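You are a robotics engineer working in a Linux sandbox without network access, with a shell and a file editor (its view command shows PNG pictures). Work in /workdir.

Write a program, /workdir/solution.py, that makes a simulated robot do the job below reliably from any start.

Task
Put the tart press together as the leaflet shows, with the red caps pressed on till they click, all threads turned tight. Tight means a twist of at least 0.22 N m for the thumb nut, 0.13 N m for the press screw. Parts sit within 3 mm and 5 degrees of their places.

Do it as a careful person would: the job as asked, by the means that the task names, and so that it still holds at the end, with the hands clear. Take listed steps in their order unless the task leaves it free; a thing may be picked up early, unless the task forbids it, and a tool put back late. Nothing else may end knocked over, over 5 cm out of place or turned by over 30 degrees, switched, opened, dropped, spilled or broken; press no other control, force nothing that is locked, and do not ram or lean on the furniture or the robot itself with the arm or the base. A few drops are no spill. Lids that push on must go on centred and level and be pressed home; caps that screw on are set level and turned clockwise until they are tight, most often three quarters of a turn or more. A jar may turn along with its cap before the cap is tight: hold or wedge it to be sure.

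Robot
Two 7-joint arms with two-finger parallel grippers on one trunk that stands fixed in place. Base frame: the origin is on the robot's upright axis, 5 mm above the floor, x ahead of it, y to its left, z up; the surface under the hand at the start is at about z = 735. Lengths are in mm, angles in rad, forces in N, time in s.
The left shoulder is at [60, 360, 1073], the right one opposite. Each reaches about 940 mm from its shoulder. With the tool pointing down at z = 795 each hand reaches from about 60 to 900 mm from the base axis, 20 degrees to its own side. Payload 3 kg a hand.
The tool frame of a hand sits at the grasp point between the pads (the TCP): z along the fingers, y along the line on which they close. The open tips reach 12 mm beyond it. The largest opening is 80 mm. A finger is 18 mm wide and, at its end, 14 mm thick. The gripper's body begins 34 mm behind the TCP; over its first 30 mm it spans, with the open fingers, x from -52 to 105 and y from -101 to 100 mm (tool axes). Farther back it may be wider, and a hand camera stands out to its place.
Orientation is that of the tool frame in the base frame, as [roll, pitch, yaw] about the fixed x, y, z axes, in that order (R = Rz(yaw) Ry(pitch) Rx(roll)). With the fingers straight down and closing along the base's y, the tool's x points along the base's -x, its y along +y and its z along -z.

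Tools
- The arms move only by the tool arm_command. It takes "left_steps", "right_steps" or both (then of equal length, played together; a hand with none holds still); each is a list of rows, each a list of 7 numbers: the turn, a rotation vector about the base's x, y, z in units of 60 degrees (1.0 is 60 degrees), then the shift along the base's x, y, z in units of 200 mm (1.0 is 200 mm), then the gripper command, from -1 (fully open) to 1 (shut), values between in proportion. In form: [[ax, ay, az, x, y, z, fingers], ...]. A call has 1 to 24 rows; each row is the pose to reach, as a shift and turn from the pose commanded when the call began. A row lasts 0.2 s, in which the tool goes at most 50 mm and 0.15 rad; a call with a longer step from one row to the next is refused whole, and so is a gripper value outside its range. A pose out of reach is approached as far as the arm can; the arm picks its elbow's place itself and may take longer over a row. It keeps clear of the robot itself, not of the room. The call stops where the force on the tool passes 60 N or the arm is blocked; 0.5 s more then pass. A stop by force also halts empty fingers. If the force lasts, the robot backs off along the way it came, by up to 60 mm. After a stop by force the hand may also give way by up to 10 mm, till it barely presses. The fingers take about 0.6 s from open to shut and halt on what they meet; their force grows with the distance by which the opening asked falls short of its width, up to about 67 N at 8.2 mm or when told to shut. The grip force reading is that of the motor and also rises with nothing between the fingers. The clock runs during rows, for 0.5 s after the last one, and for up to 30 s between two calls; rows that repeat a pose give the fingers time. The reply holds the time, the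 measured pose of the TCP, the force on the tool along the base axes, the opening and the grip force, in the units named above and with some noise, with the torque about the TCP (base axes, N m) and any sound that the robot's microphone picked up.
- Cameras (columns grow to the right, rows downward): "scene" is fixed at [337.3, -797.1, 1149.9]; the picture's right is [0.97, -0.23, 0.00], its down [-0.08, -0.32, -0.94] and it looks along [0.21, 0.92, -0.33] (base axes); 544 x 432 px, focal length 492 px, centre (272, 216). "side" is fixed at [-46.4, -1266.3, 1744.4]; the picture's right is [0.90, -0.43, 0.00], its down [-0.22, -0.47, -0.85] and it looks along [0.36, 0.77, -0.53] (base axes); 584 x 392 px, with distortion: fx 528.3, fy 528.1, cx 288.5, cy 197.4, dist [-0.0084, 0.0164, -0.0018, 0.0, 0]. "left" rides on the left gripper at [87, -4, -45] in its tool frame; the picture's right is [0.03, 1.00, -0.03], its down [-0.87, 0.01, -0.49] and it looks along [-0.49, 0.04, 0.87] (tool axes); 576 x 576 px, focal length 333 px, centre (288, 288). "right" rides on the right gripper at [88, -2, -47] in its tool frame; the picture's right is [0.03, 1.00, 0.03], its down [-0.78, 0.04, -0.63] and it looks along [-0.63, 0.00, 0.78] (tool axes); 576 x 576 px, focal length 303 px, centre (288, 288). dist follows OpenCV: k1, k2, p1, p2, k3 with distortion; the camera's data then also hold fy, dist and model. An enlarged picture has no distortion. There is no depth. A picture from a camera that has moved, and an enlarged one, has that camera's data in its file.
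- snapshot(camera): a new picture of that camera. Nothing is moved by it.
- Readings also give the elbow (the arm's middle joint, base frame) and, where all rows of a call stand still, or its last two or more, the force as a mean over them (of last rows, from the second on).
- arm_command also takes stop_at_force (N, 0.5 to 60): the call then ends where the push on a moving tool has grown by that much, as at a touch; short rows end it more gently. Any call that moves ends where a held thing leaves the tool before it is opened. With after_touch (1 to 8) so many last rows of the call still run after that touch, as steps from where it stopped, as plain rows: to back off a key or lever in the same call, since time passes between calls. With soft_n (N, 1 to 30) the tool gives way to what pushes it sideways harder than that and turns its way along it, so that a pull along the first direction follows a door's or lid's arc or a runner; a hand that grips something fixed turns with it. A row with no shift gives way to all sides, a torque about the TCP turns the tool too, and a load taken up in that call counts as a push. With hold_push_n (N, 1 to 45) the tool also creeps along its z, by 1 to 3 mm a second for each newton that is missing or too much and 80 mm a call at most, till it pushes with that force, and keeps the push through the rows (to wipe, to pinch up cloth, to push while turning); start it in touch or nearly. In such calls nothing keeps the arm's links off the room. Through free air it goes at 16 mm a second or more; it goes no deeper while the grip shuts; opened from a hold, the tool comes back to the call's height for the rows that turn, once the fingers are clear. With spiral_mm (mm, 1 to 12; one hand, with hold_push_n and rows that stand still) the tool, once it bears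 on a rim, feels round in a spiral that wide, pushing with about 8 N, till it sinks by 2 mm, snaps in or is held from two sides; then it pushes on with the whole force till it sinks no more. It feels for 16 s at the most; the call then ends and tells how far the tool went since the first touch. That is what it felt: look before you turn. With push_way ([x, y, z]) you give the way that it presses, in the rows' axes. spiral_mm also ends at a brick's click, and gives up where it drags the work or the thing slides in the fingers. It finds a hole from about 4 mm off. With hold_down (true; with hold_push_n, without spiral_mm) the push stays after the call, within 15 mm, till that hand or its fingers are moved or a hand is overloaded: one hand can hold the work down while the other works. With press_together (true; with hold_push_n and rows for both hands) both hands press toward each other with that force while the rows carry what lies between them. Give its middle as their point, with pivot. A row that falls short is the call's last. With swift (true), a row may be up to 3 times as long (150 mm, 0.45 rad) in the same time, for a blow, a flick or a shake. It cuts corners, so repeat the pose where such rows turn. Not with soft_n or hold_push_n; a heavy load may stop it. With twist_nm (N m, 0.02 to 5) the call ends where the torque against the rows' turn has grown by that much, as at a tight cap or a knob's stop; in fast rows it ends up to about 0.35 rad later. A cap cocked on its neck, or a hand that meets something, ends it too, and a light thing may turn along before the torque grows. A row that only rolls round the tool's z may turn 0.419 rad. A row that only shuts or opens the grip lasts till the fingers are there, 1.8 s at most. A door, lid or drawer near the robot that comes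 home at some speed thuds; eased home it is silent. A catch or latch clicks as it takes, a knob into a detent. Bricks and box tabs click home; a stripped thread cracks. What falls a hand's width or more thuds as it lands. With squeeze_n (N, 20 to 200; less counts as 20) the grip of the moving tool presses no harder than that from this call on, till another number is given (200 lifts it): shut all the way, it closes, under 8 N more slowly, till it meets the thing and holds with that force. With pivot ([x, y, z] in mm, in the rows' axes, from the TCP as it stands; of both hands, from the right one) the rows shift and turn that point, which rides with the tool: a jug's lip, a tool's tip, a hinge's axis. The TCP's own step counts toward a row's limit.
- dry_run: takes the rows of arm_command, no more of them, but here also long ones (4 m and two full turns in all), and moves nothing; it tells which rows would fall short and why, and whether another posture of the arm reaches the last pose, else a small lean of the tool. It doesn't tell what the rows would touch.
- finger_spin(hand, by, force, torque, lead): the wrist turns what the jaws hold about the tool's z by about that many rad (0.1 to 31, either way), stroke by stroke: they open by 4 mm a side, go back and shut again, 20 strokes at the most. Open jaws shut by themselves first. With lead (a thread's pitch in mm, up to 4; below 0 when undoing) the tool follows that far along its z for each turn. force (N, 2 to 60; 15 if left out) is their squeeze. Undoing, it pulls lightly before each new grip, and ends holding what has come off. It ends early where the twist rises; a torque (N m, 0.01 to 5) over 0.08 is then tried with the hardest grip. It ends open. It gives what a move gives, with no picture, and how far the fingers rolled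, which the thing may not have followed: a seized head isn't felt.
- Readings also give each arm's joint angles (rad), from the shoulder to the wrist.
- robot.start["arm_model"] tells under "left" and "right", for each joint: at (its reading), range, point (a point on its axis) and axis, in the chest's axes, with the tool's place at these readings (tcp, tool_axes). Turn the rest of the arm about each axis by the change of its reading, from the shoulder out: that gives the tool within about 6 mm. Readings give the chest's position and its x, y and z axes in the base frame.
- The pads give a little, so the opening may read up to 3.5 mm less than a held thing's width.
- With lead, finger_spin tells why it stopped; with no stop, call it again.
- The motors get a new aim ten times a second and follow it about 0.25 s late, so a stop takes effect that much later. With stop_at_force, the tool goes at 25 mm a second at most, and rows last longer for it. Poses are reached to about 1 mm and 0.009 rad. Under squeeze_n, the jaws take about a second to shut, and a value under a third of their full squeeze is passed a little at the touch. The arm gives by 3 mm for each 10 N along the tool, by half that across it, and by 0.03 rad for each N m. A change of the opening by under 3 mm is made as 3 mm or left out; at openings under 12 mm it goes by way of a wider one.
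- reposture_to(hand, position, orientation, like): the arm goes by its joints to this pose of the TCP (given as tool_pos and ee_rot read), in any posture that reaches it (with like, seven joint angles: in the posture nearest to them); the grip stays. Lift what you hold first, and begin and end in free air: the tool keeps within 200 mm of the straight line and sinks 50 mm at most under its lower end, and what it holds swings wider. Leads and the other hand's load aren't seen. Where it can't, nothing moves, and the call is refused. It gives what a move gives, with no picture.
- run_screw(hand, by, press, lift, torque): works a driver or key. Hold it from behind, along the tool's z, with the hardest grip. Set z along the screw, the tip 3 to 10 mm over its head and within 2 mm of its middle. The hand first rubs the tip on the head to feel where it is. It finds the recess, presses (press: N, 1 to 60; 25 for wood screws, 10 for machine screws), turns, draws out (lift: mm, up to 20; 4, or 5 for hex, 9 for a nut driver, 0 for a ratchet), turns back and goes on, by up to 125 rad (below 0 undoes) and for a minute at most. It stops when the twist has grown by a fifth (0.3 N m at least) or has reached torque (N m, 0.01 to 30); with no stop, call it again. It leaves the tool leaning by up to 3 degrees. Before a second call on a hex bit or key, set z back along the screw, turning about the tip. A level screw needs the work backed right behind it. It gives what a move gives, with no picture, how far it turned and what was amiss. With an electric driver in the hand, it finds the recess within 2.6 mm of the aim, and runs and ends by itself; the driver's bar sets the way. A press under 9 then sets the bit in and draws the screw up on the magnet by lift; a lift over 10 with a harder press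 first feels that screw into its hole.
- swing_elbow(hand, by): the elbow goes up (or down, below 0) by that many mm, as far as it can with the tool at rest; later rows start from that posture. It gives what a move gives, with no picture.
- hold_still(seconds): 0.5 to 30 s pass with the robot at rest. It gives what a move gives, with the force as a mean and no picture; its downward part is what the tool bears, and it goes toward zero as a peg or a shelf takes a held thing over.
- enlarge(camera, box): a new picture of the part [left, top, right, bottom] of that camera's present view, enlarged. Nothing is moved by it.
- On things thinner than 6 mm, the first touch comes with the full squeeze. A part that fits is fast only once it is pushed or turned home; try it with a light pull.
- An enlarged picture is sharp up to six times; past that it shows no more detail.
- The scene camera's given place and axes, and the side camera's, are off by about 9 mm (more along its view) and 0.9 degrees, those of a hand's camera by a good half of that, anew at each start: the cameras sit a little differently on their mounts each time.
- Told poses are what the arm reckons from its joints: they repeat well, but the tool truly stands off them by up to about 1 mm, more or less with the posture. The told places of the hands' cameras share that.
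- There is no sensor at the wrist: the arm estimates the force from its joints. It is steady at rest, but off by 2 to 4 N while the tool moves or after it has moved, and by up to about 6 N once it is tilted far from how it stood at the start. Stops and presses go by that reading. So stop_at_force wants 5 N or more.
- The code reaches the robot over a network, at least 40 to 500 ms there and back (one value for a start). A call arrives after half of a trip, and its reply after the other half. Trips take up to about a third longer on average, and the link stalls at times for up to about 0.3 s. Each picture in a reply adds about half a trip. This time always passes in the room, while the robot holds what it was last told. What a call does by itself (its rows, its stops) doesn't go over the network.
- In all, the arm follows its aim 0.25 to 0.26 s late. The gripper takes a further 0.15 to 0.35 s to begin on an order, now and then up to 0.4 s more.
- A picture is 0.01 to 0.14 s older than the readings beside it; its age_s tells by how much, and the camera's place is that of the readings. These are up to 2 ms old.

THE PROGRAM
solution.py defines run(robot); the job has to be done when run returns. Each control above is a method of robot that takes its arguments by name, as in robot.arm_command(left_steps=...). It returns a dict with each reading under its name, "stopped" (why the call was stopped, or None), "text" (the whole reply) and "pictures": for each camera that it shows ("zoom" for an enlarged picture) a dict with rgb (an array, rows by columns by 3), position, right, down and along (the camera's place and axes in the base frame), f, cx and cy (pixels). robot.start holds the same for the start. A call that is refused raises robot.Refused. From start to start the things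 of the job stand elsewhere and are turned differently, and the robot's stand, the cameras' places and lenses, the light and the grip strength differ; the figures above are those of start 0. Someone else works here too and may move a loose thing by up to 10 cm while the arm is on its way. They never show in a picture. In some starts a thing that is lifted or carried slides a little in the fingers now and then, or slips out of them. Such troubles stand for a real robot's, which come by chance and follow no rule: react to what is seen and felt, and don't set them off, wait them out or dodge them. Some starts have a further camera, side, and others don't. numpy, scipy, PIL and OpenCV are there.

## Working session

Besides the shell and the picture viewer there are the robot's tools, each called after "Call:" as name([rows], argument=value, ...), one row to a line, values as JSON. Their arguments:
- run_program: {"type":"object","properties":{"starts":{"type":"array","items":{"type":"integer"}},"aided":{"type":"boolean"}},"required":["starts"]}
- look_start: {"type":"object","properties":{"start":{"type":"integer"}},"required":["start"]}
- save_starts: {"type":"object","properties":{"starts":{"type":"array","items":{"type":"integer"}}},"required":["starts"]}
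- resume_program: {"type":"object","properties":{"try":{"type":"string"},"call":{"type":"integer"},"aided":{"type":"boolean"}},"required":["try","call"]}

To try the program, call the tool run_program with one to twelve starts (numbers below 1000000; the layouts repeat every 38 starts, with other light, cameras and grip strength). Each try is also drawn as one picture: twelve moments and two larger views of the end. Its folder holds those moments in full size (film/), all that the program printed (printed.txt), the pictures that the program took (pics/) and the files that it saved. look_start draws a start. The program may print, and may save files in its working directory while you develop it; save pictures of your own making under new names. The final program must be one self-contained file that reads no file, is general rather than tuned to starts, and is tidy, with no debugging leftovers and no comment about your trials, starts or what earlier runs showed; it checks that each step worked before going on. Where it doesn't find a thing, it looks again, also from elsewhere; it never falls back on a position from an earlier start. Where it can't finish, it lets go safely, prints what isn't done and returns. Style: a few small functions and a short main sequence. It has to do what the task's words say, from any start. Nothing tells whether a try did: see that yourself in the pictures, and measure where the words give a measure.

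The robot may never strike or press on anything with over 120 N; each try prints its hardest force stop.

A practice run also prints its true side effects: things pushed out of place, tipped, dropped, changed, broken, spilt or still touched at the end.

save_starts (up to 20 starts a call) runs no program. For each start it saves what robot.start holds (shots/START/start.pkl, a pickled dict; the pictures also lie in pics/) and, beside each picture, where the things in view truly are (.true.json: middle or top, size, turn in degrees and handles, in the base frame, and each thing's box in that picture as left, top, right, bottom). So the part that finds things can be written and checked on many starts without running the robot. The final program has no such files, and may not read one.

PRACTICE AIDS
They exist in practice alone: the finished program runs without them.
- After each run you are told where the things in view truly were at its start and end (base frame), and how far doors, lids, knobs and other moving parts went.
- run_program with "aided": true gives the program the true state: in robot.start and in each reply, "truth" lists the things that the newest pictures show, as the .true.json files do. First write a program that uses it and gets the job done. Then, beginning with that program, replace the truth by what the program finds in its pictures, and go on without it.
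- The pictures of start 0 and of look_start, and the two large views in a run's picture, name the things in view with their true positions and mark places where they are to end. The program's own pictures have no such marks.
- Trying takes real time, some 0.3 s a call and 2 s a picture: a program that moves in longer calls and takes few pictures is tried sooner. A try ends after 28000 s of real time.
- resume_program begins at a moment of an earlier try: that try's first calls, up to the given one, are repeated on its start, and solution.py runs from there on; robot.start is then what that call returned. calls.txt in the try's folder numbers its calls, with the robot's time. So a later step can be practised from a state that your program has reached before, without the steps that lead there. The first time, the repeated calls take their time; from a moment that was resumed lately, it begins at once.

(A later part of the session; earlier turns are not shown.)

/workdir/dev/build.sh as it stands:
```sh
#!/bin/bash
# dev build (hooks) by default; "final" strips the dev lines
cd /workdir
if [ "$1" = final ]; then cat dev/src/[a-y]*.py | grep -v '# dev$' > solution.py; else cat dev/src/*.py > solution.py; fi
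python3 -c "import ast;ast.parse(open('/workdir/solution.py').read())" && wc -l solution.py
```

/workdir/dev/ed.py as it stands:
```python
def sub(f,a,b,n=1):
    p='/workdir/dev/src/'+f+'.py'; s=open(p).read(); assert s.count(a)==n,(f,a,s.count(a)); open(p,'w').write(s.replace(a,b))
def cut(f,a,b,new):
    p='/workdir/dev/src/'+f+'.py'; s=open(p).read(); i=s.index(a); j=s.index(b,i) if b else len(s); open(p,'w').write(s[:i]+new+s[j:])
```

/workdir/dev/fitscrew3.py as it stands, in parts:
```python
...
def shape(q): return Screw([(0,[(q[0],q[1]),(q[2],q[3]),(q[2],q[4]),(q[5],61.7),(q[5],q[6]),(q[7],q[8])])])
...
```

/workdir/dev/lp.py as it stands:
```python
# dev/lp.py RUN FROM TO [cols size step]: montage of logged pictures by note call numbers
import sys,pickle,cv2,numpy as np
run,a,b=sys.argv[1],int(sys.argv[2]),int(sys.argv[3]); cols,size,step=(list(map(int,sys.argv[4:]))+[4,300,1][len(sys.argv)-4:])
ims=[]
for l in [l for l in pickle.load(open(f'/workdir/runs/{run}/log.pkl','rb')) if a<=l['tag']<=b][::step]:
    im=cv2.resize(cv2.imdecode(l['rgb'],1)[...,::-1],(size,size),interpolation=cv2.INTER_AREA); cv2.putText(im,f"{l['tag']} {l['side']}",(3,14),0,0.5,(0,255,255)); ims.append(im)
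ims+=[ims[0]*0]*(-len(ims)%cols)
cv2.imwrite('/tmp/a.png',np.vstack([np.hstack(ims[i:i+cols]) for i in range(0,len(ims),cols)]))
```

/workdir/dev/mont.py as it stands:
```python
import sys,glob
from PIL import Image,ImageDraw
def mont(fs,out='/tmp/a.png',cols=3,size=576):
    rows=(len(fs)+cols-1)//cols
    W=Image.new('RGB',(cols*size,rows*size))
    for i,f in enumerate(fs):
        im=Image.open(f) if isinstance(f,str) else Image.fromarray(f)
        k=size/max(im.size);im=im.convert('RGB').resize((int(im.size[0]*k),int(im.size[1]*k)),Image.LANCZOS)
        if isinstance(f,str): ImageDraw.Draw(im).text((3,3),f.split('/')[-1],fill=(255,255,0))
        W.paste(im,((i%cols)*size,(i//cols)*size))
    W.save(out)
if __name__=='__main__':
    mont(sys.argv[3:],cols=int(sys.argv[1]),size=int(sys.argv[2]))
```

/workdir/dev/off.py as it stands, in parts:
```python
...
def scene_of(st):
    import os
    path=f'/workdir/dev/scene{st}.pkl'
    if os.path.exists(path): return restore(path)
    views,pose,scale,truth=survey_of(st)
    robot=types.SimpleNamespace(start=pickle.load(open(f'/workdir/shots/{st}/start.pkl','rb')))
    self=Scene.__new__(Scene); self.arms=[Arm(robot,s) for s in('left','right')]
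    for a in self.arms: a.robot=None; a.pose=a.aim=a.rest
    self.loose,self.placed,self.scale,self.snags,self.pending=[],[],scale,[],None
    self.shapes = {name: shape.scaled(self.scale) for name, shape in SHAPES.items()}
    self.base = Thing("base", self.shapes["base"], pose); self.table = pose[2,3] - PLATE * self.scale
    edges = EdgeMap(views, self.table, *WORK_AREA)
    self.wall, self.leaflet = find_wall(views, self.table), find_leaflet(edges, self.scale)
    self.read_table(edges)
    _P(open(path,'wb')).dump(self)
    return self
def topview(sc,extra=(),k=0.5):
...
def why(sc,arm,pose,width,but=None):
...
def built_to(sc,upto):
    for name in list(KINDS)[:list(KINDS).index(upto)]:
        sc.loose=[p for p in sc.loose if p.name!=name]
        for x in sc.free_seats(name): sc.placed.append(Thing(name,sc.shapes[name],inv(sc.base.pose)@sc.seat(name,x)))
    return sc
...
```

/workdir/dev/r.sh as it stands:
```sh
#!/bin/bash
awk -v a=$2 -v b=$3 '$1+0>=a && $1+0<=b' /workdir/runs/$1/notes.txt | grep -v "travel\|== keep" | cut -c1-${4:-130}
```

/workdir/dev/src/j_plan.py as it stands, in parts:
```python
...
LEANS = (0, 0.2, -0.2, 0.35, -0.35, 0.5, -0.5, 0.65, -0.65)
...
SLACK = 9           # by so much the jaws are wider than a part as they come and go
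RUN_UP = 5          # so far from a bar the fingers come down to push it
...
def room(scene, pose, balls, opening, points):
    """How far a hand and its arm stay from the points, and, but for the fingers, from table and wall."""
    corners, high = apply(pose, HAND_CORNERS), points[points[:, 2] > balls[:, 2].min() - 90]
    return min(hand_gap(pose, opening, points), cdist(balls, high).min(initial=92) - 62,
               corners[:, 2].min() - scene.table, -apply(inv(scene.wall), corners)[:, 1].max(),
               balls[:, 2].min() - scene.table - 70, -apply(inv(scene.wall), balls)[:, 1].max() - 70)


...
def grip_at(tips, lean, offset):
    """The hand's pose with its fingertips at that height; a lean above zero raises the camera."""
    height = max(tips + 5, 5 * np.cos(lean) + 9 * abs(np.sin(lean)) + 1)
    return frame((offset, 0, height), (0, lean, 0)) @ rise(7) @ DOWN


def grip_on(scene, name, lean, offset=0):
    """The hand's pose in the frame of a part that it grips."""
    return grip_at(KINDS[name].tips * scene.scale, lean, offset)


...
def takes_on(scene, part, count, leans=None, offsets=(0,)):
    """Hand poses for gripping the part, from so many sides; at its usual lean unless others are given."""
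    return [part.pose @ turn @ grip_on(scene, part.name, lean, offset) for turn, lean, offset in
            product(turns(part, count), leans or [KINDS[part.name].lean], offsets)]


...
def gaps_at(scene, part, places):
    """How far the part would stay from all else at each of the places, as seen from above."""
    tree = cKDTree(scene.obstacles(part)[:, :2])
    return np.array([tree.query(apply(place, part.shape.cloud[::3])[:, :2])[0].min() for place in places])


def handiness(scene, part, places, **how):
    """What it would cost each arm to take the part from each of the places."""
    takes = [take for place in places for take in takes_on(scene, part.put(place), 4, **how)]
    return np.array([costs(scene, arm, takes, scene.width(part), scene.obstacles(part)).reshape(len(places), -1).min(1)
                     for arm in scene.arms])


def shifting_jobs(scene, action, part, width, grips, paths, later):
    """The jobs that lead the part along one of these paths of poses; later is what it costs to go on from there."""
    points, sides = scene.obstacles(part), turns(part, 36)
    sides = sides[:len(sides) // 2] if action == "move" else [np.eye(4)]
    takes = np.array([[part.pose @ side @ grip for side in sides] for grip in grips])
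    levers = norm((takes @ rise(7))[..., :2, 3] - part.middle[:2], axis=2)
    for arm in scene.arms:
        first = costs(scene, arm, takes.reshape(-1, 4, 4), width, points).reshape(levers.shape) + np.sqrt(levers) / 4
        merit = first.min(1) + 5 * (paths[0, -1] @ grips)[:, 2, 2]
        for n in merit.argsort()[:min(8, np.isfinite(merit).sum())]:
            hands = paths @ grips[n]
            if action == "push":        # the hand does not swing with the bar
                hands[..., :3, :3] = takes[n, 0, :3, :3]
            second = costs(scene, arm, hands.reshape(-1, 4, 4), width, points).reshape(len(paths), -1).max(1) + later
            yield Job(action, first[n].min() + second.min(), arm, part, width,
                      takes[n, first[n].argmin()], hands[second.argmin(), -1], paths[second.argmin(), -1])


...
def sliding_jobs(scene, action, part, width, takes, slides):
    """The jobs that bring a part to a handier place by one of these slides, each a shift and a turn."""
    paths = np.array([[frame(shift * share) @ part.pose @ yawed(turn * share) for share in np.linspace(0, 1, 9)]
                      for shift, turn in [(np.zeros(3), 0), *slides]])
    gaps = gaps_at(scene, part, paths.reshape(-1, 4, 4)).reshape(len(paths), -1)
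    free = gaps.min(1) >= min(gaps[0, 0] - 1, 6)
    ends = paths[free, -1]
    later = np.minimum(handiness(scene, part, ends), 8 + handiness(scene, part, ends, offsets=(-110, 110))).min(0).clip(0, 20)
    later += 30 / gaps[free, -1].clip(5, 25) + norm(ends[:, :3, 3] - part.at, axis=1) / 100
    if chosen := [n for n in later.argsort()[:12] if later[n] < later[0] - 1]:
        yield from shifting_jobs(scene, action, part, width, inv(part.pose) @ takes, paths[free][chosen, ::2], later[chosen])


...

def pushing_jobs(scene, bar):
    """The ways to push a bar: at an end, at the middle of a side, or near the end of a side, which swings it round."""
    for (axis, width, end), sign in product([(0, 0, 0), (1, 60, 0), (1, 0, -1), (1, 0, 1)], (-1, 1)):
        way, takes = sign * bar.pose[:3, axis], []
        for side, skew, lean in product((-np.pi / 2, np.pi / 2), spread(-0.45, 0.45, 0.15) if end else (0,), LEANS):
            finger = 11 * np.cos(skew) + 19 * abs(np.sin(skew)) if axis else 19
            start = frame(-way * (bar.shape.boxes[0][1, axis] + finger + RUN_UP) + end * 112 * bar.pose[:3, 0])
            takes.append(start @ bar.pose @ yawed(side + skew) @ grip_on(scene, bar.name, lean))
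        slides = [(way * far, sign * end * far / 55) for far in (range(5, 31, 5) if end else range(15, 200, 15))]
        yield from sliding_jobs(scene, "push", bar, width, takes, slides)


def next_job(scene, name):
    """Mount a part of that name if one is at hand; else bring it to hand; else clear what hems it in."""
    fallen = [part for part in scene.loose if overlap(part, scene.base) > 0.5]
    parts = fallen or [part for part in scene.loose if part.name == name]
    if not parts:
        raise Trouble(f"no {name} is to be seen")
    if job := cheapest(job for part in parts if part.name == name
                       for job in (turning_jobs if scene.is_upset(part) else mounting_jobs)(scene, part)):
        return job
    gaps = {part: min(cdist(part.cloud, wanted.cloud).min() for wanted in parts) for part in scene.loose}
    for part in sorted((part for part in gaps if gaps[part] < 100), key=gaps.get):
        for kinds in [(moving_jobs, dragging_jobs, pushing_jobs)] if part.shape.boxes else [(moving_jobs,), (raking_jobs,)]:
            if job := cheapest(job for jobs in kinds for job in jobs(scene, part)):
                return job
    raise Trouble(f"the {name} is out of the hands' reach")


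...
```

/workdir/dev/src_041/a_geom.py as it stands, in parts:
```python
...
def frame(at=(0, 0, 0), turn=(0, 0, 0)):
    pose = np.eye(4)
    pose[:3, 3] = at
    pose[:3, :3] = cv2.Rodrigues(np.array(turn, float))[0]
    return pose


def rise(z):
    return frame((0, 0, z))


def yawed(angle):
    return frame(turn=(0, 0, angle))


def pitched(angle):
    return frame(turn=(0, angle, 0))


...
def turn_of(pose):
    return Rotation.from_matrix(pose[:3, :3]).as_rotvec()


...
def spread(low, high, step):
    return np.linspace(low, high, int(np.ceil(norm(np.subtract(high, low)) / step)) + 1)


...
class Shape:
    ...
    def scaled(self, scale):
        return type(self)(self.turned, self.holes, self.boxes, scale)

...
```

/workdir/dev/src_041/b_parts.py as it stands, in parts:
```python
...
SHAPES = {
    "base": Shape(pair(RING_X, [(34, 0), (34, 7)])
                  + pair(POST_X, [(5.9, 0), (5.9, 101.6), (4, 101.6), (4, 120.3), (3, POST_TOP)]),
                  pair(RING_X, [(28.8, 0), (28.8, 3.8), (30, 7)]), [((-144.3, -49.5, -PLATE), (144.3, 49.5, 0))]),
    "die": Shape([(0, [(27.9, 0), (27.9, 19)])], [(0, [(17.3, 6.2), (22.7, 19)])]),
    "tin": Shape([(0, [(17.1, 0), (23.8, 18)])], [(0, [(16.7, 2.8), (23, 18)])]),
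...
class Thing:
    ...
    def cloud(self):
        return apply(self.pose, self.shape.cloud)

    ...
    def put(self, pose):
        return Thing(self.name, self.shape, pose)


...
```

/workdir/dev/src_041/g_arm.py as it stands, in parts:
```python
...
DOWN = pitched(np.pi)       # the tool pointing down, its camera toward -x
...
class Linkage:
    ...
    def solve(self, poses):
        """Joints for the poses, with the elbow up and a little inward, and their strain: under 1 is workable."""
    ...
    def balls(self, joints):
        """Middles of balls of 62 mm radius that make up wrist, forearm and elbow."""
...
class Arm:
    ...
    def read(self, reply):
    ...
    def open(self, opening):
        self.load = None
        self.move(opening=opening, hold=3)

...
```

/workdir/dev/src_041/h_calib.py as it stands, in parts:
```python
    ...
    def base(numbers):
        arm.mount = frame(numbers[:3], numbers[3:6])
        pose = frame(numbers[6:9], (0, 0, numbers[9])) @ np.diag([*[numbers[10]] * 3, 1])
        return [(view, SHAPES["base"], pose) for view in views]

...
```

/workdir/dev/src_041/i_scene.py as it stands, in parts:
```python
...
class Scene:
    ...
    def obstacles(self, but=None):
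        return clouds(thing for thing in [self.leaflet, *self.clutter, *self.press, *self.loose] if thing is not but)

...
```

```bash
cd /workdir; dev/r.sh 041_start24 640 658 | grep -v posture;  dev/r.sh 041_start24 773 850 | grep -v "posture\|sides\|along" | head -20; grep -h " slid " runs/03[5-9]*/notes.txt runs/04[01]*/notes.txt | awk '{x=substr($3,2)+0; y=$4+0; d=sqrt(x*x+y*y); printf "%.0f ", d} END {print ""}'; python3 dev/lp.py 041_start24 650 680 5 280
```

```text
642   pressed pad 35 [0.26 0.48 0.72] [0.80 -0.70 2.00]
647   base [-0.33 -0.04 -0.05] 1.06 0.76
647   seated pad [-0.07 -0.11 0.30] [1.81 -2.12] 0.83
647 push bridge left 8.78 [684.64 -43.67 738.48] [0.95 -0.22 -0.20] [698.66 -46.91 753.03] [0.95 -0.22 -0.20]
654   loose bridge [-0.22 -0.76 0.39] 0.85
654    along 0.00
658   slid [-31.76 6.11 0.97] [0.50 -1.50 0.50]
773 inspected bridge 0.00 [698.45 -47.06 7.17] 0.00 0.85 
773 drag bridge right 8.93 [698.45 -47.06 738.86] [0.17 0.78 0.61] [703.56 -158.73 754.86] [0.17 0.78 0.61]
777   loose bridge [0.16 0.02 0.11] 0.86
780   held bridge [0.07 -0.09 -0.35] [-0.42 7.97 0.51] 0.86 0.86 
781   gripped -0.21 [-1.70 -1.20 0.20]
782   slid [0.04 0.43 -0.06] [-2.00 0.50 1.30]
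800 inspected bridge 0.00 [728.11 -46.45 7.03] 0.00 0.85 
800 mount bridge right 2.11 [728.11 -46.45 738.72] [-0.21 -0.98 -0.00] [588.12 -5.92 866.03] [-0.11 -0.99 -0.00]
804   base [0.26 0.01 0.29] 0.04 0.71
808   loose bridge [0.10 -0.14 0.32] 0.85
811   held bridge [-1.10 0.02 0.26] [0.02 -0.63 -0.43] 0.81 0.81 
812   gripped -0.21 [0.30 -0.90 -0.20]
817   held bridge [-0.23 -0.03 0.32] [-0.04 1.48 -0.14] 0.81 0.81 
820   down bridge [0.00 0.00] [0.20 0.86 17.34] [0.20 1.30 -3.80]
824   down bridge [0.00 0.00] [0.20 0.86 13.24] [0.70 4.10 -4.40]
829   held bridge [-0.18 -0.07 0.01] [-0.04 4.10 -0.18] 0.82 0.82 
832   down bridge [0.00 0.00] [0.30 1.18 17.63] [0.90 3.00 -3.60]
835   down bridge [0.00 0.00] [0.30 1.08 2.93] [-0.20 0.50 -4.00]
841   base [0.09 -0.07 -0.10] 0.43 0.72
841   seated bridge [0.11 -0.02 -0.49] [1.17 -0.03] 0.72
6 4 5 1 5 5 0 1 1 4 5 5 5 5 4 6 1 6 5 6 4 5 4 1 6 5 4 5 5 0 5 5 4 2 1 0 5 32 21 0 6 
```

View /tmp/a.png

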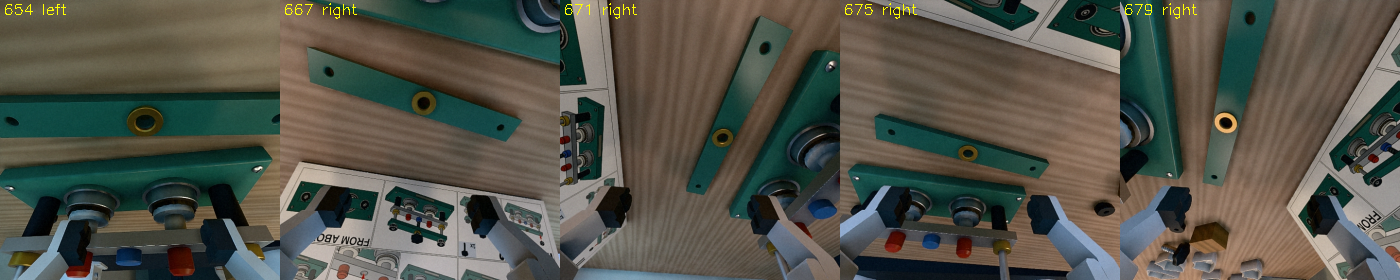

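```bash
cd /workdir; cat dev/tplan.py; cat > dev/t16.py <<'E'
exec(open('/workdir/dev/off.py').read())
sc=built_to(scene_of(26),'bridge')
for a in sc.arms: a.shoulder=(60,360*a.sign)
sc.shapes={n:s.scaled(sc.scale) for n,s in SHAPES.items()}
for p in sc.loose: p.shape=sc.shapes[p.name]
b=[p for p in sc.loose if p.name=='bridge'][0]
print(b.at,turn_of(b.pose),sc.leaflet.at,sc.leaflet.pose[:3,1],sc.base.at,sc.table)
for arm in sc.arms:
  for lean in (0,.2,.35,.5):
    for t in takes_on(sc,b,2,[lean]): print(arm.side,lean,t[:3,0].round(1),why(sc,arm,t,32,b))
cv2.imwrite('/tmp/a.png',topview(sc))
E
OMP_NUM_THREADS=1 python3 dev/t16.py
```

```text
exec(open('/workdir/dev/off.py').read())
def note(*a): pass
for a in sys.argv[1:]:
    sc=scene_of(int(a)) if a.isdigit() else restore(a); t0=time.time()
    out=[f'{a}:']
    for name in KINDS:
        for k in range(8):
            if not sc.free_seats(name): break
            try: j=next_job(sc,name)
            except Trouble as e: j=None
            if j is None or k==7:
                out.append(f'{name}:NONE'); part=[p for p in sc.loose if p.name==name][0]; j=Job('mount',0,None,part,0,None,sc.base.pose,None)
            if j.action=='mount':
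                x=min(sc.free_seats(name),key=lambda x:norm((sc.seat(name,x)-j.leave)[:2,3]))
                if j.cost>7.5: out.append(f'{name}:c{j.cost:.0f}')
                sc.loose.remove(j.part); sc.placed.append(Thing(name,sc.shapes[name],inv(sc.base.pose)@sc.seat(name,x)))
            else:
                g=inv(j.part.pose)@j.take
                out.append(f"{j.part.name[:3]}{'' if j.part.name==name else '!'}:{j.action}{norm((j.leave-j.take)[:3,3]):.0f}("+(f'{g[0,3]:.0f},' if j.part.shape.boxes else '')+f"{np.arccos(-j.take[2,2].clip(-1,1)):.1f},c{j.cost:.0f})")
                j.part.pose=j.place
    print(' '.join(out),f'{time.time()-t0:.0f}s',flush=True)
[878.48 -47.59 746.14] [0.  0.  1.5] [934.63 -10.03 748.14] [0.1  0.99 0.  ] [682.83  -4.16 765.3 ] 746.1410999999999
left 0 [-0.1 -1.  -0. ] strain [427.24 187.2 ] leaflet/palm:-7 leaflet/body:-8
left 0 [0.1 1.  0. ] strain [430.1  190.42] leaflet/palm:-7 leaflet/body:-8
left 0.2 [-0.1 -1.   0.2] strain [338.81 534.85] leaflet/palm:-8 leaflet/body:-9
left 0.2 [0.1 1.  0.2] strain [678.25 708.02] leaflet/palm:-8 leaflet/body:-11 base/ball1:-30 die/ball0:-16 die/ball1:-24 tin/ball0:-15 tin/ball1:-28 plunger/ball0:-17 plunger/ball1:-35 sleeve/ball1:-34 ram bar/ball1:-54 bush/ball1:-38 cap/ball0:-10 cap/ball1:-37 pad/ball0:-12
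left 0.35 [-0.1 -0.9  0.3] strain [385.53 359.7 ] leaflet/palm:-8 leaflet/body:-11
left 0.35 [0.1 0.9 0.3] strain [443.18 833.05] leaflet/palm:-8 leaflet/body:-11
left 0.5 [-0.1 -0.9  0.5] strain [482.49 280.88] leaflet/palm:-8 leaflet/body:-12 base/ball1:-56 plunger/ball1:3 ram bar/ball1:-1 bush/ball1:-10 cap/ball1:-4
left 0.5 [0.1 0.9 0.5] strain [543.66 491.36] leaflet/palm:-8 leaflet/body:-15 base/ball1:-17 die/ball1:-9 die/ball1:3 tin/ball1:-7 plunger/ball1:-7 ram bar/ball1:-12 cap/ball1:4 pad/ball1:-5
right 0 [-0.1 -1.  -0. ] strain [342.35 359.59] leaflet/palm:-7 leaflet/body:-8
right 0 [0.1 1.  0. ] strain [143.9  360.41] leaflet/palm:-7 leaflet/body:-8
right 0.2 [-0.1 -1.   0.2] strain [257.15 301.85] leaflet/palm:-8 leaflet/body:-9
right 0.2 [0.1 1.  0.2] strain [ 63.72 367.48] leaflet/palm:-8 leaflet/body:-11
right 0.35 [-0.1 -0.9  0.3] strain [515.47 449.64] leaflet/palm:-8 leaflet/body:-11 cap/ball1:0
right 0.35 [0.1 0.9 0.3] strain [411.19 281.29] leaflet/palm:-8 leaflet/body:-11
right 0.5 [-0.1 -0.9  0.5] strain [329.54 427.27] leaflet/palm:-8 leaflet/body:-12
right 0.5 [0.1 0.9 0.5] strain [195.9   50.78] leaflet/palm:-8 leaflet/body:-15
```

View /tmp/a.png

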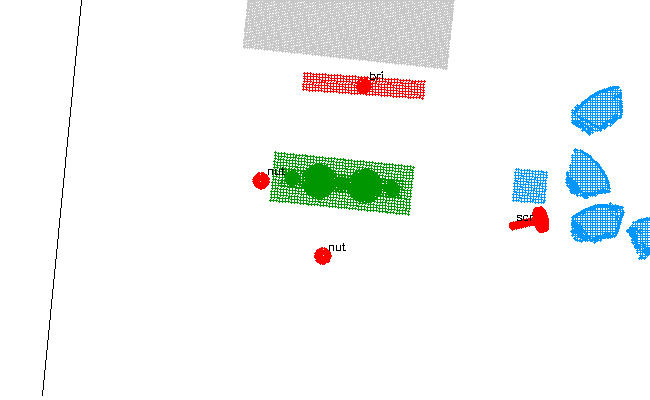

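```bash
cd /workdir; cat > dev/t16.py <<'E'
exec(open('/workdir/dev/off.py').read())
sc=built_to(scene_of(26),'bridge')
sc.shapes={n:s.scaled(sc.scale) for n,s in SHAPES.items()}
for p in sc.loose: p.shape=sc.shapes[p.name]
bar=[p for p in sc.loose if p.name=='bridge'][0]; scene=sc
for (axis, width, end), sign in product([(0, 0, 0), (1, 60, 0), (1, 0, -1), (1, 0, 1)], (-1, 1)):
    way=sign*bar.pose[:3,axis]
    if way[0]>0.5: continue
    for arm in sc.arms:
      res=[]
      for side, skew, lean in product((-np.pi / 2, np.pi / 2), spread(-0.45, 0.45, 0.15) if width==0 else (0,), np.arange(-.8,.81,.05)):
        finger = 11 * np.cos(skew) + 19 * abs(np.sin(skew)) if axis else 19
        start = frame(-way * (bar.shape.boxes[0][1, axis] + finger + RUN_UP) + end * 112 * bar.pose[:3, 0])
        t=start @ bar.pose @ yawed(side + skew) @ grip_on(scene, bar.name, lean)
        j,s=arm.links.solve([t,rise(120)@t])
        if s.max()<1.3: res.append((round(room(sc,t,arm.links.balls(j)[0],width+SLACK,sc.obstacles(bar)),1),round(side,1),round(skew,2),round(lean,2),why(sc,arm,t,width,bar)))
      print(axis,width,end,way.round(),arm.side,len(res))
      for r in sorted(res)[::-1][:3]: print('    ',*r)
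E
OMP_NUM_THREADS=1 python3 dev/t16.py | cut -c1-140
```

```text
0 0 0 [-0. -1. -0.] left 88
     -6.6 1.6 -0.45 0.45 strain [1.1  1.13] base/ball0:-7
     -6.7 -1.6 -0.45 -0.45 strain [1.09 0.49] base/ball0:-7
     -7.9 1.6 -0.45 0.5 strain [1.25 1.22] base/ball0:-8
0 0 0 [-0. -1. -0.] right 0
0 0 0 [0. 1. 0.] left 0
0 0 0 [0. 1. 0.] right 168
     30.0 -1.6 0.3 -0.15 strain [1.01 0.61] 
     30.0 -1.6 0.3 -0.2 strain [0.68 0.4 ] 
     30.0 -1.6 0.15 -0.15 strain [1.02 0.62] 
1 60 0 [-1.  0.  0.] left 0
1 60 0 [-1.  0.  0.] right 0
1 0 -1 [-1.  0.  0.] left 0
1 0 -1 [-1.  0.  0.] right 85
     0.4 -1.6 0.3 -0.45 strain [1.04 0.47] leaflet/pad:1 base/ball2:0
     -0.7 1.6 0.45 0.55 strain [1.19 1.14] leaflet/pad:-1 leaflet/cam:3
     -2.5 1.6 0.3 0.5 strain [0.81 0.66] leaflet/pad:2 leaflet/cam:-3 base/ball0:-2
1 0 1 [-1.  0.  0.] left 0
1 0 1 [-1.  0.  0.] right 0
```

```bash
cd /workdir; python3 - <<'E'
exec(open('dev/ed.py').read())
cut('j_plan','def pushing_jobs','def next_job','''def pushing_jobs(scene, bar):
    """The ways to push a bar: at an end, at the middle of a side, or near the end of a side, which swings it round."""
    for (axis, width, end), sign in product([(0, 0, 0), (1, 60, 0), *product([1], (0, 70), (-1, 1))], (-1, 1)):
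        way, aside, takes = sign * bar.pose[:3, axis], end * width * 2 / 3, []     # aside: only one finger pushes
        for side, skew, lean in product((-1, 1), spread(-0.45, 0.45, 0.15) if end else (0,), LEANS):
            finger = 11 * np.cos(skew) + (8 if aside else 19) * abs(np.sin(skew)) if axis else 19
            start = frame(-way * (bar.shape.boxes[0][1, axis] + finger + RUN_UP) + end * 112 * bar.pose[:3, 0])
            takes.append(start @ bar.pose @ yawed(side * np.pi / 2 + skew) @ frame((0, -side * aside, 0)) @ grip_at(2, lean, 0))
        slides = [(way * far, sign * end * far / 55) for far in (range(5, 31, 5) if end else range(15, 200, 15))]
        yield from sliding_jobs(scene, "push", bar, width, takes, slides)


''')
E
sed -i 's/^    if os.path.exists(path): return restore(path)/    if os.path.exists(path):\n        sc=restore(path); sc.shapes={n:s.scaled(sc.scale) for n,s in SHAPES.items()}\n        for p in sc.loose: p.shape=sc.shapes[p.name]\n        return sc/' dev/off.py; OMP_NUM_THREADS=1 python3 dev/tplan.py 26
```

```text
26: ram:push31(112,0.4,c9) cap:move609(0.6,c8) bridge:NONE nut:move246(0.4,c6) scr:move368(0.3,c8) 53s
```

```bash
cd /workdir; cat > dev/t16.py <<'E'
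exec(open('/workdir/dev/off.py').read())
sc=built_to(scene_of(26),'bridge')
bar=[p for p in sc.loose if p.name=='bridge'][0]; scene=sc
_s=sliding_jobs
def sliding_jobs(scene,action,part,width,takes,slides):
    arm=sc.arms[1]
    if width==70 and slides[0][0][0]<0 and takes[0][1,3]<0:
        res=[]
        for t in takes:
            j,s=arm.links.solve([t,rise(120)@t])
            if s.max()<1.3: res.append((round(room(sc,t,arm.links.balls(j)[0],width+SLACK,sc.obstacles(bar)),1),str(t[:3,3]),str(t[:3,2]),why(sc,arm,t,width,bar)))
        for r in sorted(res)[::-1][:5]: print('    ',*r)
        paths = np.array([[frame(shift * share) @ part.pose @ yawed(turn * share) for share in np.linspace(0, 1, 9)] for shift, turn in [(np.zeros(3), 0), *slides]])
        print(gaps_at(scene, part, paths[:,-1]), handiness(scene, part, paths[:,-1], offsets=(-110, 110)), handiness(scene, part, paths[:,-1], leans=LEANS, offsets=(-110, 110)))
    return _s(scene,action,part,width,takes,slides)
print([j.cost for j in pushing_jobs(sc,bar)])
E
OMP_NUM_THREADS=1 python3 dev/t16.py | cut -c1-140
```

```text
     7.5 [ 897.03 -207.98  761.5 ] [ 0.34 -0.02 -0.94] strain [0.85 0.45] 
     6.5 [ 891.23 -206.68  761.5 ] [ 0.33 -0.08 -0.94] strain [0.75 0.4 ] 
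     4.7 [ 911.07 -208.14  762.14] [ 0.59  0.14 -0.8 ] strain [1.21 1.08] 
     4.2 [ 885.45 -204.35  761.5 ] [ 0.32 -0.12 -0.94] strain [0.71 0.38] 
     -1.0 [ 879.8  -201.05  761.5 ] [ 0.3  -0.17 -0.94] strain [0.72 0.4 ] base/ball0:-1
[31.58 33.91 28.15 22.93 17.78 13.18  9.2 ] [[ inf  inf  inf  inf  inf  inf  inf]
 [ inf  inf  inf 1.68 1.04 2.87  inf]] [[ inf  inf  inf  inf  inf  inf  inf]
 [ inf  inf 3.65 1.06 1.04 2.87  inf]]
[np.float64(inf), np.float64(inf), np.float64(inf)]
```

```bash
cd /workdir; python3 - <<'E'
exec(open('dev/ed.py').read())
sub('j_plan','''            if action == "push":        # the hand does not swing with the bar
                hands[..., :3, :3] = takes[n, 0, :3, :3]
''','''            if action == "push":        # the hand follows the spot that it touches, and does not swing with the bar
                hands[:] = takes[n, 0]
                hands[..., 3] += (paths - part.pose) @ grips[n][:, 3].clip(-112, 112)
''')
E
cat >> dev/t16.py <<'E'
arm=sc.arms[1]
for yaw in (0,-.15):
  t=frame((897,-208,761.5),(0,0,yaw-.06))@pitched(-.35)@DOWN
  for d in (0,15,30,45,60): print(d,why(sc,arm,frame((-d,0,0))@t,70,bar))
E
OMP_NUM_THREADS=1 python3 dev/t16.py | cut -c1-140 | tail -11
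```

```text
[np.float64(inf), np.float64(inf), np.float64(inf)]
0 strain [0.85 0.44] 
15 strain [0.48 0.19] 
30 strain [0.35 0.  ] base/ball0:1
45 strain [0.24 0.  ] base/ball0:-6
60 strain [0.15 0.  ] base/ball0:-10
0 strain [0.96 0.5 ] leaflet/pad:2
15 strain [0.51 0.23] 
30 strain [0.36 0.02] base/ball0:-4
45 strain [0.25 0.  ] base/ball0:-11
60 strain [0.16 0.  ] base/ball0:-14
```

```bash
cd /workdir; python3 - <<'E'
exec(open('dev/ed.py').read())
sub('j_plan','''    later = np.minimum(handiness(scene, part, ends), 8 + handiness(scene, part, ends, offsets=(-110, 110))).min(0).clip(0, 20)
''','''    reach = np.array([cdist(part.put(end).cloud[:, :2], [arm.shoulder for arm in scene.arms]).min() for end in ends])
    later = np.min([*handiness(scene, part, ends), *8 + handiness(scene, part, ends, offsets=(-110, 110)),
                    20 + (reach - 750).clip(0) / 5], 0)
''')
E
export OMP_NUM_THREADS=1; python3 dev/tplan.py 26
```

```text
Traceback (most recent call last):
  File "/workdir/dev/tplan.py", line 9, in <module>
    try: j=next_job(sc,name)
           ~~~~~~~~^^^^^^^^^
  File "/workdir/dev/src/j_plan.py", line 280, in next_job
    if job := cheapest(job for jobs in kinds for job in jobs(scene, part)):
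              ~~~~~~~~^^^^^^^^^^^^^^^^^^^^^^^^^^^^^^^^^^^^^^^^^^^^^^^^^^^^
  File "/workdir/dev/src/j_plan.py", line 25, in cheapest
    return min((job for job in jobs if job.cost < np.inf), key=lambda job: job.cost, default=None)
  File "/workdir/dev/src/j_plan.py", line 25, in <genexpr>
    return min((job for job in jobs if job.cost < np.inf), key=lambda job: job.cost, default=None)
                               ^^^^
  File "/workdir/dev/src/j_plan.py", line 280, in <genexpr>
    if job := cheapest(job for jobs in kinds for job in jobs(scene, part)):
                                                        ~~~~^^^^^^^^^^^^^
  File "/workdir/dev/src/j_plan.py", line 232, in sliding_jobs
    reach = np.array([cdist(part.put(end).cloud[:, :2], [arm.shoulder for arm in scene.arms]).min() for end in ends])
                                                         ^^^^^^^^^^^^
AttributeError: 'Arm' object has no attribute 'shoulder'
```

```bash
cd /workdir; sed -i 's/^def restore(path): return _U(open(path, .rb.)).load()/def restore(path):\n    sc=_U(open(path,"rb")).load()\n    for a in sc.arms: a.shoulder=(60,360*a.sign)\n    return sc/' dev/off.py; export OMP_NUM_THREADS=1; python3 dev/tplan.py 26
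```

```text
26: ram:push31(112,0.4,c9) cap:move609(0.6,c8) bri:push15(-159,0.3,c40) bri:push32(-157,0.3,c17) bri:drag102(-104,0.2,c8) nut:move246(0.4,c6) scr:move368(0.3,c8) 67s
```

```bash
cd /workdir; ls dev/exp.py 2>/dev/null; dev/build.sh; python3 -c "import solution"; rm -rf dev/src_043; cp -r dev/src dev/src_043
```

```text
1828 solution.py
```

Call:
run_program(starts=[26,24,1,3,5], aided=true)

```text
start 26: the program ran to its end; ended at 2125 s after 924 calls; force stops 0; side effects: none; picture: runs/043_start26/film.png
truly, at the start (base frame, mm): press die middle [847.0, -418.0, 756.0], turned -97.0 degrees; fluted tart tin middle [828.0, -339.0, 755.0], turned 74.0 degrees; press plunger middle [645.0, 338.0, 775.0], turned 45.0 degrees; stop sleeve middle [660.0, -264.0, 768.0], turned 152.0 degrees; guide bush middle [577.0, -264.0, 757.0], turned -68.0 degrees; press die middle [592.0, 60.0, 756.0], turned -54.0 degrees; fluted tart tin middle [750.0, 306.0, 755.0], turned 18.0 degrees; press plunger middle [702.0, -289.0, 775.0], turned 54.0 degrees; stop sleeve middle [498.0, 196.0, 768.0], turned 49.0 degrees; guide bush middle [604.0, 199.0, 757.0], turned -34.0 degrees; ram bar middle [825.0, 81.0, 752.0], turned -104.0 degrees; thrust pad middle [605.0, -12.0, 755.0], turned 163.0 degrees; press bridge middle [879.0, -48.0, 754.0], turned -94.0 degrees; plunger cap middle [946.0, 320.0, 755.0], turned -89.0 degrees; thumb nut middle [538.0, 34.0, 754.0], turned 64.0 degrees; plunger cap middle [539.0, -46.0, 755.0], turned -148.0 degrees
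truly, at the end (base frame, mm): press die middle [687.0, 41.0, 775.0], turned 153.0 degrees; fluted tart tin middle [678.0, -50.0, 780.0], turned 127.0 degrees; press plunger middle [679.0, -50.0, 803.0], turned 99.0 degrees; stop sleeve middle [673.0, -105.0, 787.0], turned 151.0 degrees; guide bush middle [693.0, 96.0, 820.0], turned -70.0 degrees; press die middle [678.0, -51.0, 775.0], turned 8.0 degrees; fluted tart tin middle [687.0, 42.0, 780.0], turned -53.0 degrees; press plunger middle [688.0, 41.0, 803.0], turned -11.0 degrees; stop sleeve middle [694.0, 96.0, 787.0], turned 48.0 degrees; guide bush middle [673.0, -105.0, 820.0], turned -36.0 degrees; ram bar middle [683.0, -4.0, 815.0], turned -96.0 degrees; thrust pad middle [683.0, -5.0, 821.0], turned -143.0 degrees; press bridge middle [683.0, -5.0, 869.0], turned -96.0 degrees; plunger cap middle [688.0, 41.0, 829.0], turned 19.0 degrees; thumb nut middle [673.0, -105.0, 881.0], turned 15.0 degrees; plunger cap middle [679.0, -50.0, 829.0], turned -89.0 degrees
The tart press is put together.

start 24: the program ran to its end; ended at 2531 s after 1049 calls; force stops 0; side effects: none; picture: runs/043_start24/film.png
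truly, at the start (base frame, mm): press die middle [764.0, 253.0, 748.0], turned 170.0 degrees; fluted tart tin middle [630.0, 187.0, 748.0], turned -107.0 degrees; press plunger middle [531.0, -248.0, 767.0], turned -111.0 degrees; stop sleeve middle [677.0, -424.0, 761.0], turned 157.0 degrees; guide bush middle [511.0, -30.0, 749.0], turned 102.0 degrees; press die middle [773.0, 96.0, 748.0], turned -129.0 degrees; fluted tart tin middle [386.0, -291.0, 748.0], turned 24.0 degrees; press plunger middle [859.0, 308.0, 767.0], turned 164.0 degrees; stop sleeve middle [628.0, 287.0, 761.0], turned -157.0 degrees; guide bush middle [503.0, -156.0, 749.0], turned -123.0 degrees; ram bar middle [755.0, -143.0, 745.0], turned 93.0 degrees; thrust pad middle [663.0, -230.0, 748.0], turned -153.0 degrees; press bridge middle [685.0, -45.0, 747.0], turned -103.0 degrees; plunger cap middle [765.0, -338.0, 748.0], turned 165.0 degrees; thumb nut middle [532.0, 151.0, 747.0], turned -138.0 degrees; plunger cap middle [589.0, -155.0, 748.0], turned -59.0 degrees
truly, at the end (base frame, mm): press die middle [584.0, -52.0, 767.0], turned -136.0 degrees; fluted tart tin middle [584.0, -52.0, 772.0], turned -98.0 degrees; press plunger middle [584.0, -51.0, 794.0], turned -57.0 degrees; stop sleeve middle [578.0, -105.0, 779.0], turned 162.0 degrees; guide bush middle [600.0, 92.0, 811.0], turned 110.0 degrees; press die middle [594.0, 39.0, 767.0], turned 165.0 degrees; fluted tart tin middle [594.0, 38.0, 772.0], turned -41.0 degrees; press plunger middle [594.0, 38.0, 794.0], turned 92.0 degrees; stop sleeve middle [599.0, 92.0, 779.0], turned -153.0 degrees; guide bush middle [579.0, -105.0, 811.0], turned -154.0 degrees; ram bar middle [589.0, -7.0, 806.0], turned -96.0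 degrees; thrust pad middle [589.0, -7.0, 813.0], turned -104.0 degrees; press bridge middle [589.0, -7.0, 860.0], turned -96.0 degrees; plunger cap middle [584.0, -51.0, 821.0], turned -146.0 degrees; thumb nut middle [599.0, 92.0, 871.0], turned 41.0 degrees; plunger cap middle [594.0, 38.0, 821.0], turned -110.0 degrees
Looking again: the plunger is not where it was to be left.
Looking again: the bridge is not where it was to be left.
The tart press is put together.

start 1: the program ran to its end; ended at 1882 s after 804 calls; force stops 0; side effects: none; picture: runs/043_start1/film.png
truly, at the start (base frame, mm): press die middle [714.0, -170.0, 758.0], turned -178.0 degrees; fluted tart tin middle [668.0, -114.0, 757.0], turned -142.0 degrees; press plunger middle [702.0, 253.0, 778.0], turned -140.0 degrees; stop sleeve middle [522.0, -320.0, 771.0], turned -88.0 degrees; guide bush middle [460.0, -182.0, 759.0], turned 49.0 degrees; press die middle [599.0, 406.0, 758.0], turned 68.0 degrees; fluted tart tin middle [558.0, 228.0, 757.0], turned -134.0 degrees; press plunger middle [391.0, 119.0, 778.0], turned 141.0 degrees; stop sleeve middle [545.0, -274.0, 771.0], turned -27.0 degrees; guide bush middle [664.0, -206.0, 759.0], turned 101.0 degrees; ram bar middle [659.0, 58.0, 754.0], turned -84.0 degrees; thrust pad middle [397.0, -126.0, 757.0], turned -92.0 degrees; press bridge middle [740.0, 29.0, 756.0], turned -88.0 degrees; plunger cap middle [454.0, 34.0, 757.0], turned 129.0 degrees; thumb nut middle [476.0, -269.0, 756.0], turned -166.0 degrees; plunger cap middle [318.0, -294.0, 757.0], turned 106.0 degrees
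truly, at the end (base frame, mm): press die middle [564.0, -29.0, 778.0], turned -110.0 degrees; fluted tart tin middle [559.0, 67.0, 783.0], turned 117.0 degrees; press plunger middle [559.0, 67.0, 806.0], turned 163.0 degrees; stop sleeve middle [555.0, 124.0, 791.0], turned -89.0 degrees; guide bush middle [556.0, 123.0, 824.0], turned 47.0 degrees; press die middle [559.0, 67.0, 778.0], turned 13.0 degrees; fluted tart tin middle [563.0, -29.0, 783.0], turned -102.0 degrees; press plunger middle [564.0, -29.0, 806.0], turned -157.0 degrees; stop sleeve middle [566.0, -85.0, 791.0], turned -51.0 degrees; guide bush middle [567.0, -85.0, 824.0], turned 99.0 degrees; ram bar middle [561.0, 19.0, 819.0], turned 93.0 degrees; thrust pad middle [561.0, 19.0, 826.0], turned -139.0 degrees; press bridge middle [561.0, 18.0, 876.0], turned -87.0 degrees; plunger cap middle [559.0, 67.0, 834.0], turned 78.0 degrees; thumb nut middle [567.0, -85.0, 888.0], turned 80.0 degrees; plunger cap middle [564.0, -29.0, 834.0], turned 174.0 degrees
The tart press is put together.

start 3: the program ran to its end; ended at 2950 s after 1221 calls; force stops 1, the hardest at 65 N; side effects: none; picture: runs/043_start3/film.png
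truly, at the start (base frame, mm): press die middle [447.0, 325.0, 754.0], turned -175.0 degrees; fluted tart tin middle [822.0, -199.0, 754.0], turned 52.0 degrees; press plunger middle [527.0, -32.0, 773.0], turned -119.0 degrees; stop sleeve middle [493.0, 35.0, 766.0], turned -104.0 degrees; guide bush middle [385.0, -199.0, 755.0], turned 87.0 degrees; press die middle [438.0, -115.0, 754.0], turned 153.0 degrees; fluted tart tin middle [541.0, -99.0, 754.0], turned 102.0 degrees; press plunger middle [834.0, 365.0, 773.0], turned -107.0 degrees; stop sleeve middle [601.0, -167.0, 766.0], turned -173.0 degrees; guide bush middle [583.0, 309.0, 755.0], turned -8.0 degrees; ram bar middle [703.0, 83.0, 751.0], turned -96.0 degrees; thrust pad middle [423.0, 228.0, 754.0], turned 44.0 degrees; press bridge middle [775.0, 141.0, 753.0], turned -99.0 degrees; plunger cap middle [461.0, -354.0, 754.0], turned 62.0 degrees; thumb nut middle [801.0, -126.0, 753.0], turned 151.0 degrees; plunger cap middle [706.0, 394.0, 754.0], turned 164.0 degrees
truly, at the end (base frame, mm): press die middle [609.0, 87.0, 773.0], turned 127.0 degrees; fluted tart tin middle [618.0, -4.0, 778.0], turned 117.0 degrees; press plunger middle [618.0, -4.0, 801.0], turned -56.0 degrees; stop sleeve middle [624.0, -58.0, 785.0], turned -108.0 degrees; guide bush middle [604.0, 141.0, 818.0], turned 69.0 degrees; press die middle [618.0, -4.0, 773.0], turned -141.0 degrees; fluted tart tin middle [609.0, 87.0, 778.0], turned -2.0 degrees; press plunger middle [610.0, 87.0, 801.0], turned -159.0 degrees; stop sleeve middle [605.0, 141.0, 785.0], turned 168.0 degrees; guide bush middle [624.0, -58.0, 818.0], turned -8.0 degrees; ram bar middle [614.0, 42.0, 813.0], turned 96.0 degrees; thrust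 pad middle [614.0, 42.0, 819.0], turned 52.0 degrees; press bridge middle [614.0, 42.0, 867.0], turned 96.0 degrees; plunger cap middle [610.0, 87.0, 827.0], turned 8.0 degrees; thumb nut middle [624.0, -58.0, 878.0], turned 39.0 degrees; plunger cap middle [618.0, -4.0, 827.0], turned -135.0 degrees
Looking again: the cap slipped out of the fingers.
Looking again: the pad slipped out of the fingers.
Looking again: the right arm did not get where it was sent.
The tart press is put together.

start 5: the program ran to its end; ended at 2386 s after 941 calls; force stops 0; side effects: none; picture: runs/043_start5/film.png
truly, at the start (base frame, mm): press die middle [616.0, 401.0, 742.0], turned -177.0 degrees; fluted tart tin middle [546.0, -106.0, 741.0], turned 159.0 degrees; press plunger middle [520.0, -406.0, 760.0], turned 123.0 degrees; stop sleeve middle [660.0, 220.0, 754.0], turned -68.0 degrees; guide bush middle [678.0, -159.0, 743.0], turned 29.0 degrees; press die middle [543.0, 269.0, 742.0], turned 21.0 degrees; fluted tart tin middle [548.0, -26.0, 741.0], turned 135.0 degrees; press plunger middle [838.0, -208.0, 760.0], turned -172.0 degrees; stop sleeve middle [889.0, 374.0, 754.0], turned -140.0 degrees; guide bush middle [456.0, 54.0, 743.0], turned -25.0 degrees; ram bar middle [795.0, 154.0, 739.0], turned -75.0 degrees; thrust pad middle [419.0, 184.0, 741.0], turned 0.0 degrees; press bridge middle [714.0, -4.0, 741.0], turned 92.0 degrees; plunger cap middle [414.0, -298.0, 741.0], turned -46.0 degrees; thumb nut middle [691.0, 159.0, 741.0], turned -57.0 degrees; plunger cap middle [638.0, -209.0, 741.0], turned 6.0 degrees
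truly, at the end (base frame, mm): press die middle [626.0, -31.0, 760.0], turned -128.0 degrees; fluted tart tin middle [620.0, 58.0, 766.0], turned 28.0 degrees; press plunger middle [627.0, -31.0, 787.0], turned -174.0 degrees; stop sleeve middle [617.0, 110.0, 772.0], turned -74.0 degrees; guide bush middle [630.0, -84.0, 804.0], turned -92.0 degrees; press die middle [620.0, 58.0, 760.0], turned -94.0 degrees; fluted tart tin middle [626.0, -31.0, 766.0], turned -156.0 degrees; press plunger middle [620.0, 58.0, 787.0], turned -113.0 degrees; stop sleeve middle [630.0, -84.0, 772.0], turned 37.0 degrees; guide bush middle [616.0, 110.0, 804.0], turned -27.0 degrees; ram bar middle [623.0, 13.0, 799.0], turned 94.0 degrees; thrust pad middle [623.0, 14.0, 805.0], turned -51.0 degrees; press bridge middle [624.0, 13.0, 852.0], turned 94.0 degrees; plunger cap middle [627.0, -31.0, 813.0], turned 13.0 degrees; thumb nut middle [617.0, 110.0, 863.0], turned -113.0 degrees; plunger cap middle [620.0, 58.0, 814.0], turned -10.0 degrees
Looking again: the die is not where it was.
The tart press is put together.
```

```bash
cd /workdir; f=runs/043_start3/notes.txt; n=$(grep -n "did not get" $f | head -1 | cut -d: -f1); sed -n "$((n-14)),$((n+12))p" $f | cut -c1-170; f=runs/043_start24/notes.txt; for n in $(grep -n "to be left" $f | cut -d: -f1); do sed -n "$((n-16)),$((n+22))p" $f | grep -E "^[0-9]+ (move|push|drag)|slid|set down|inspected|held" | cut -c1-130; done
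```

```text
997    * arm_command {'right hand out of reach, approached as far as the arm can': 'row 1 (row 1: joint 7 at its end (1 is at the shoulder); short by 1.0 mm and 0.14 rad)
997    move right [-0.18 -0.25 0.08] [1.90 2.81 -2533.27] [0.10 1.50 2.60]
998    * finger_spin {'fingers rolled': 6.458, 'strokes': 7}
998   spin stop the twist at the wrist rose to the torque asked for
998   spin 0 6.46 True [0.37 -0.15 1.32] [-0.10 0.01 0.12]
1001    * arm_command {'right hand out of reach, approached as far as the arm can': 'row 1 (row 1: joint 7 at its end (1 is at the shoulder); short by 0.0 mm and 0.07 rad
1001    move right [-0.44 0.11 0.38] [-1.16 -1.40 1757.11] [0.40 0.10 0.60]
1003    * arm_command {'stopped in row 4 (right hand)': 'the torque grew by the amount asked; the commanded pose is now the measured one'}
1003    move right [0.43 -0.47 0.10] [-0.31 -2.00 -308.00] [-2.80 2.10 1.50]
1003   twist 2 -4.51 [0.03 -0.67 0.00] [-2.80 2.10 1.50] stopped in row 4 (right hand): the torque grew by 
1005   travel 140.00
1007    * reposture_to {'stopped (right hand)': 'the force on the tool passed its limit at 65 N (the readings are from after the stop); the commanded pose is now the meas
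1007    move right [27.45 40.63 51.80] [-100.10 96.86 -870.30] [0.50 0.10 6.30]
1007   posture [0.73 0.82 0.08 1.25 0.04 1.16 -0.46] ([[ 0.9   0.73 -0.22  1.3   0.16  1.12  0.31]] [0.00])
1007   TROUBLE the right arm did not get where it was sent
1008   travel 140.00
1011   travel 200.00
1012    move right [0.04 0.09 3.74] [-1.00 4.96 0.64] [-0.40 0.70 0.10]
1056 loose 1 ((blo 715 -230 0.49) (scr 711 -71 1.83))
1056 == keep nut sim 2296.20 real 1953.77
1056   travel 140.00
1059   travel 140.00
1063   base [-0.07 0.15 0.01] 0.51 0.69
1063   seated nut [-0.02 0.05 -0.15] [-8.17 -3.61] 0.79
1063   travel 200.00
1068    * finger_spin {'fingers rolled': 0.733, 'strokes': 2}
1068   spin stop the twist at the wrist rose to the torque asked for
213 move plunger left 5.92 [859.65 308.99 738.97] [-1.00 0.00 -0.08] [420.55 -0.00 779.60] [1.00 -0.00 -0.08]
223   held plunger [0.10 -0.29 -0.79] [-0.43 13.09 0.04] 0.54 0.50 
229   held plunger [0.80 0.23 0.37] [0.25 13.48 -0.03] 0.59 0.65 
232   set down [0.13 -0.23 0.87]
246 inspected plunger 0.00 [407.11 12.17 15.33] 119.28 0.08 
310 inspected plunger 1.69 [393.37 40.40 24.02] 0.00 0.73 
317   held plunger [0.22 -0.24 -0.36] [-0.25 9.62 0.00] 0.68 0.68 
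323   held plunger [0.47 0.09 -0.15] [0.19 12.32 -0.00] 0.71 0.67 
653 push bridge left 8.85 [684.71 -43.70 738.97] [0.95 -0.22 -0.20] [698.72 -46.94 753.51] [0.95 -0.22 -0.20]
664   slid [-28.72 4.44 3.59] [-0.40 0.00 1.20]
685 inspected bridge 0.00 [702.63 -48.07 6.87] 0.00 0.29 
753 inspected bridge 1.18 [695.65 -47.04 6.95] 0.00 0.86 
753 push bridge right 7.50 [695.65 -47.04 739.12] [-0.85 0.20 0.48] [696.97 -47.35 754.97] [-0.85 0.20 0.48]
761   slid [-13.37 4.35 2.43] [0.50 -0.50 0.30]
779 inspected bridge 0.00 [706.86 -48.91 6.98] 0.00 0.84 
```

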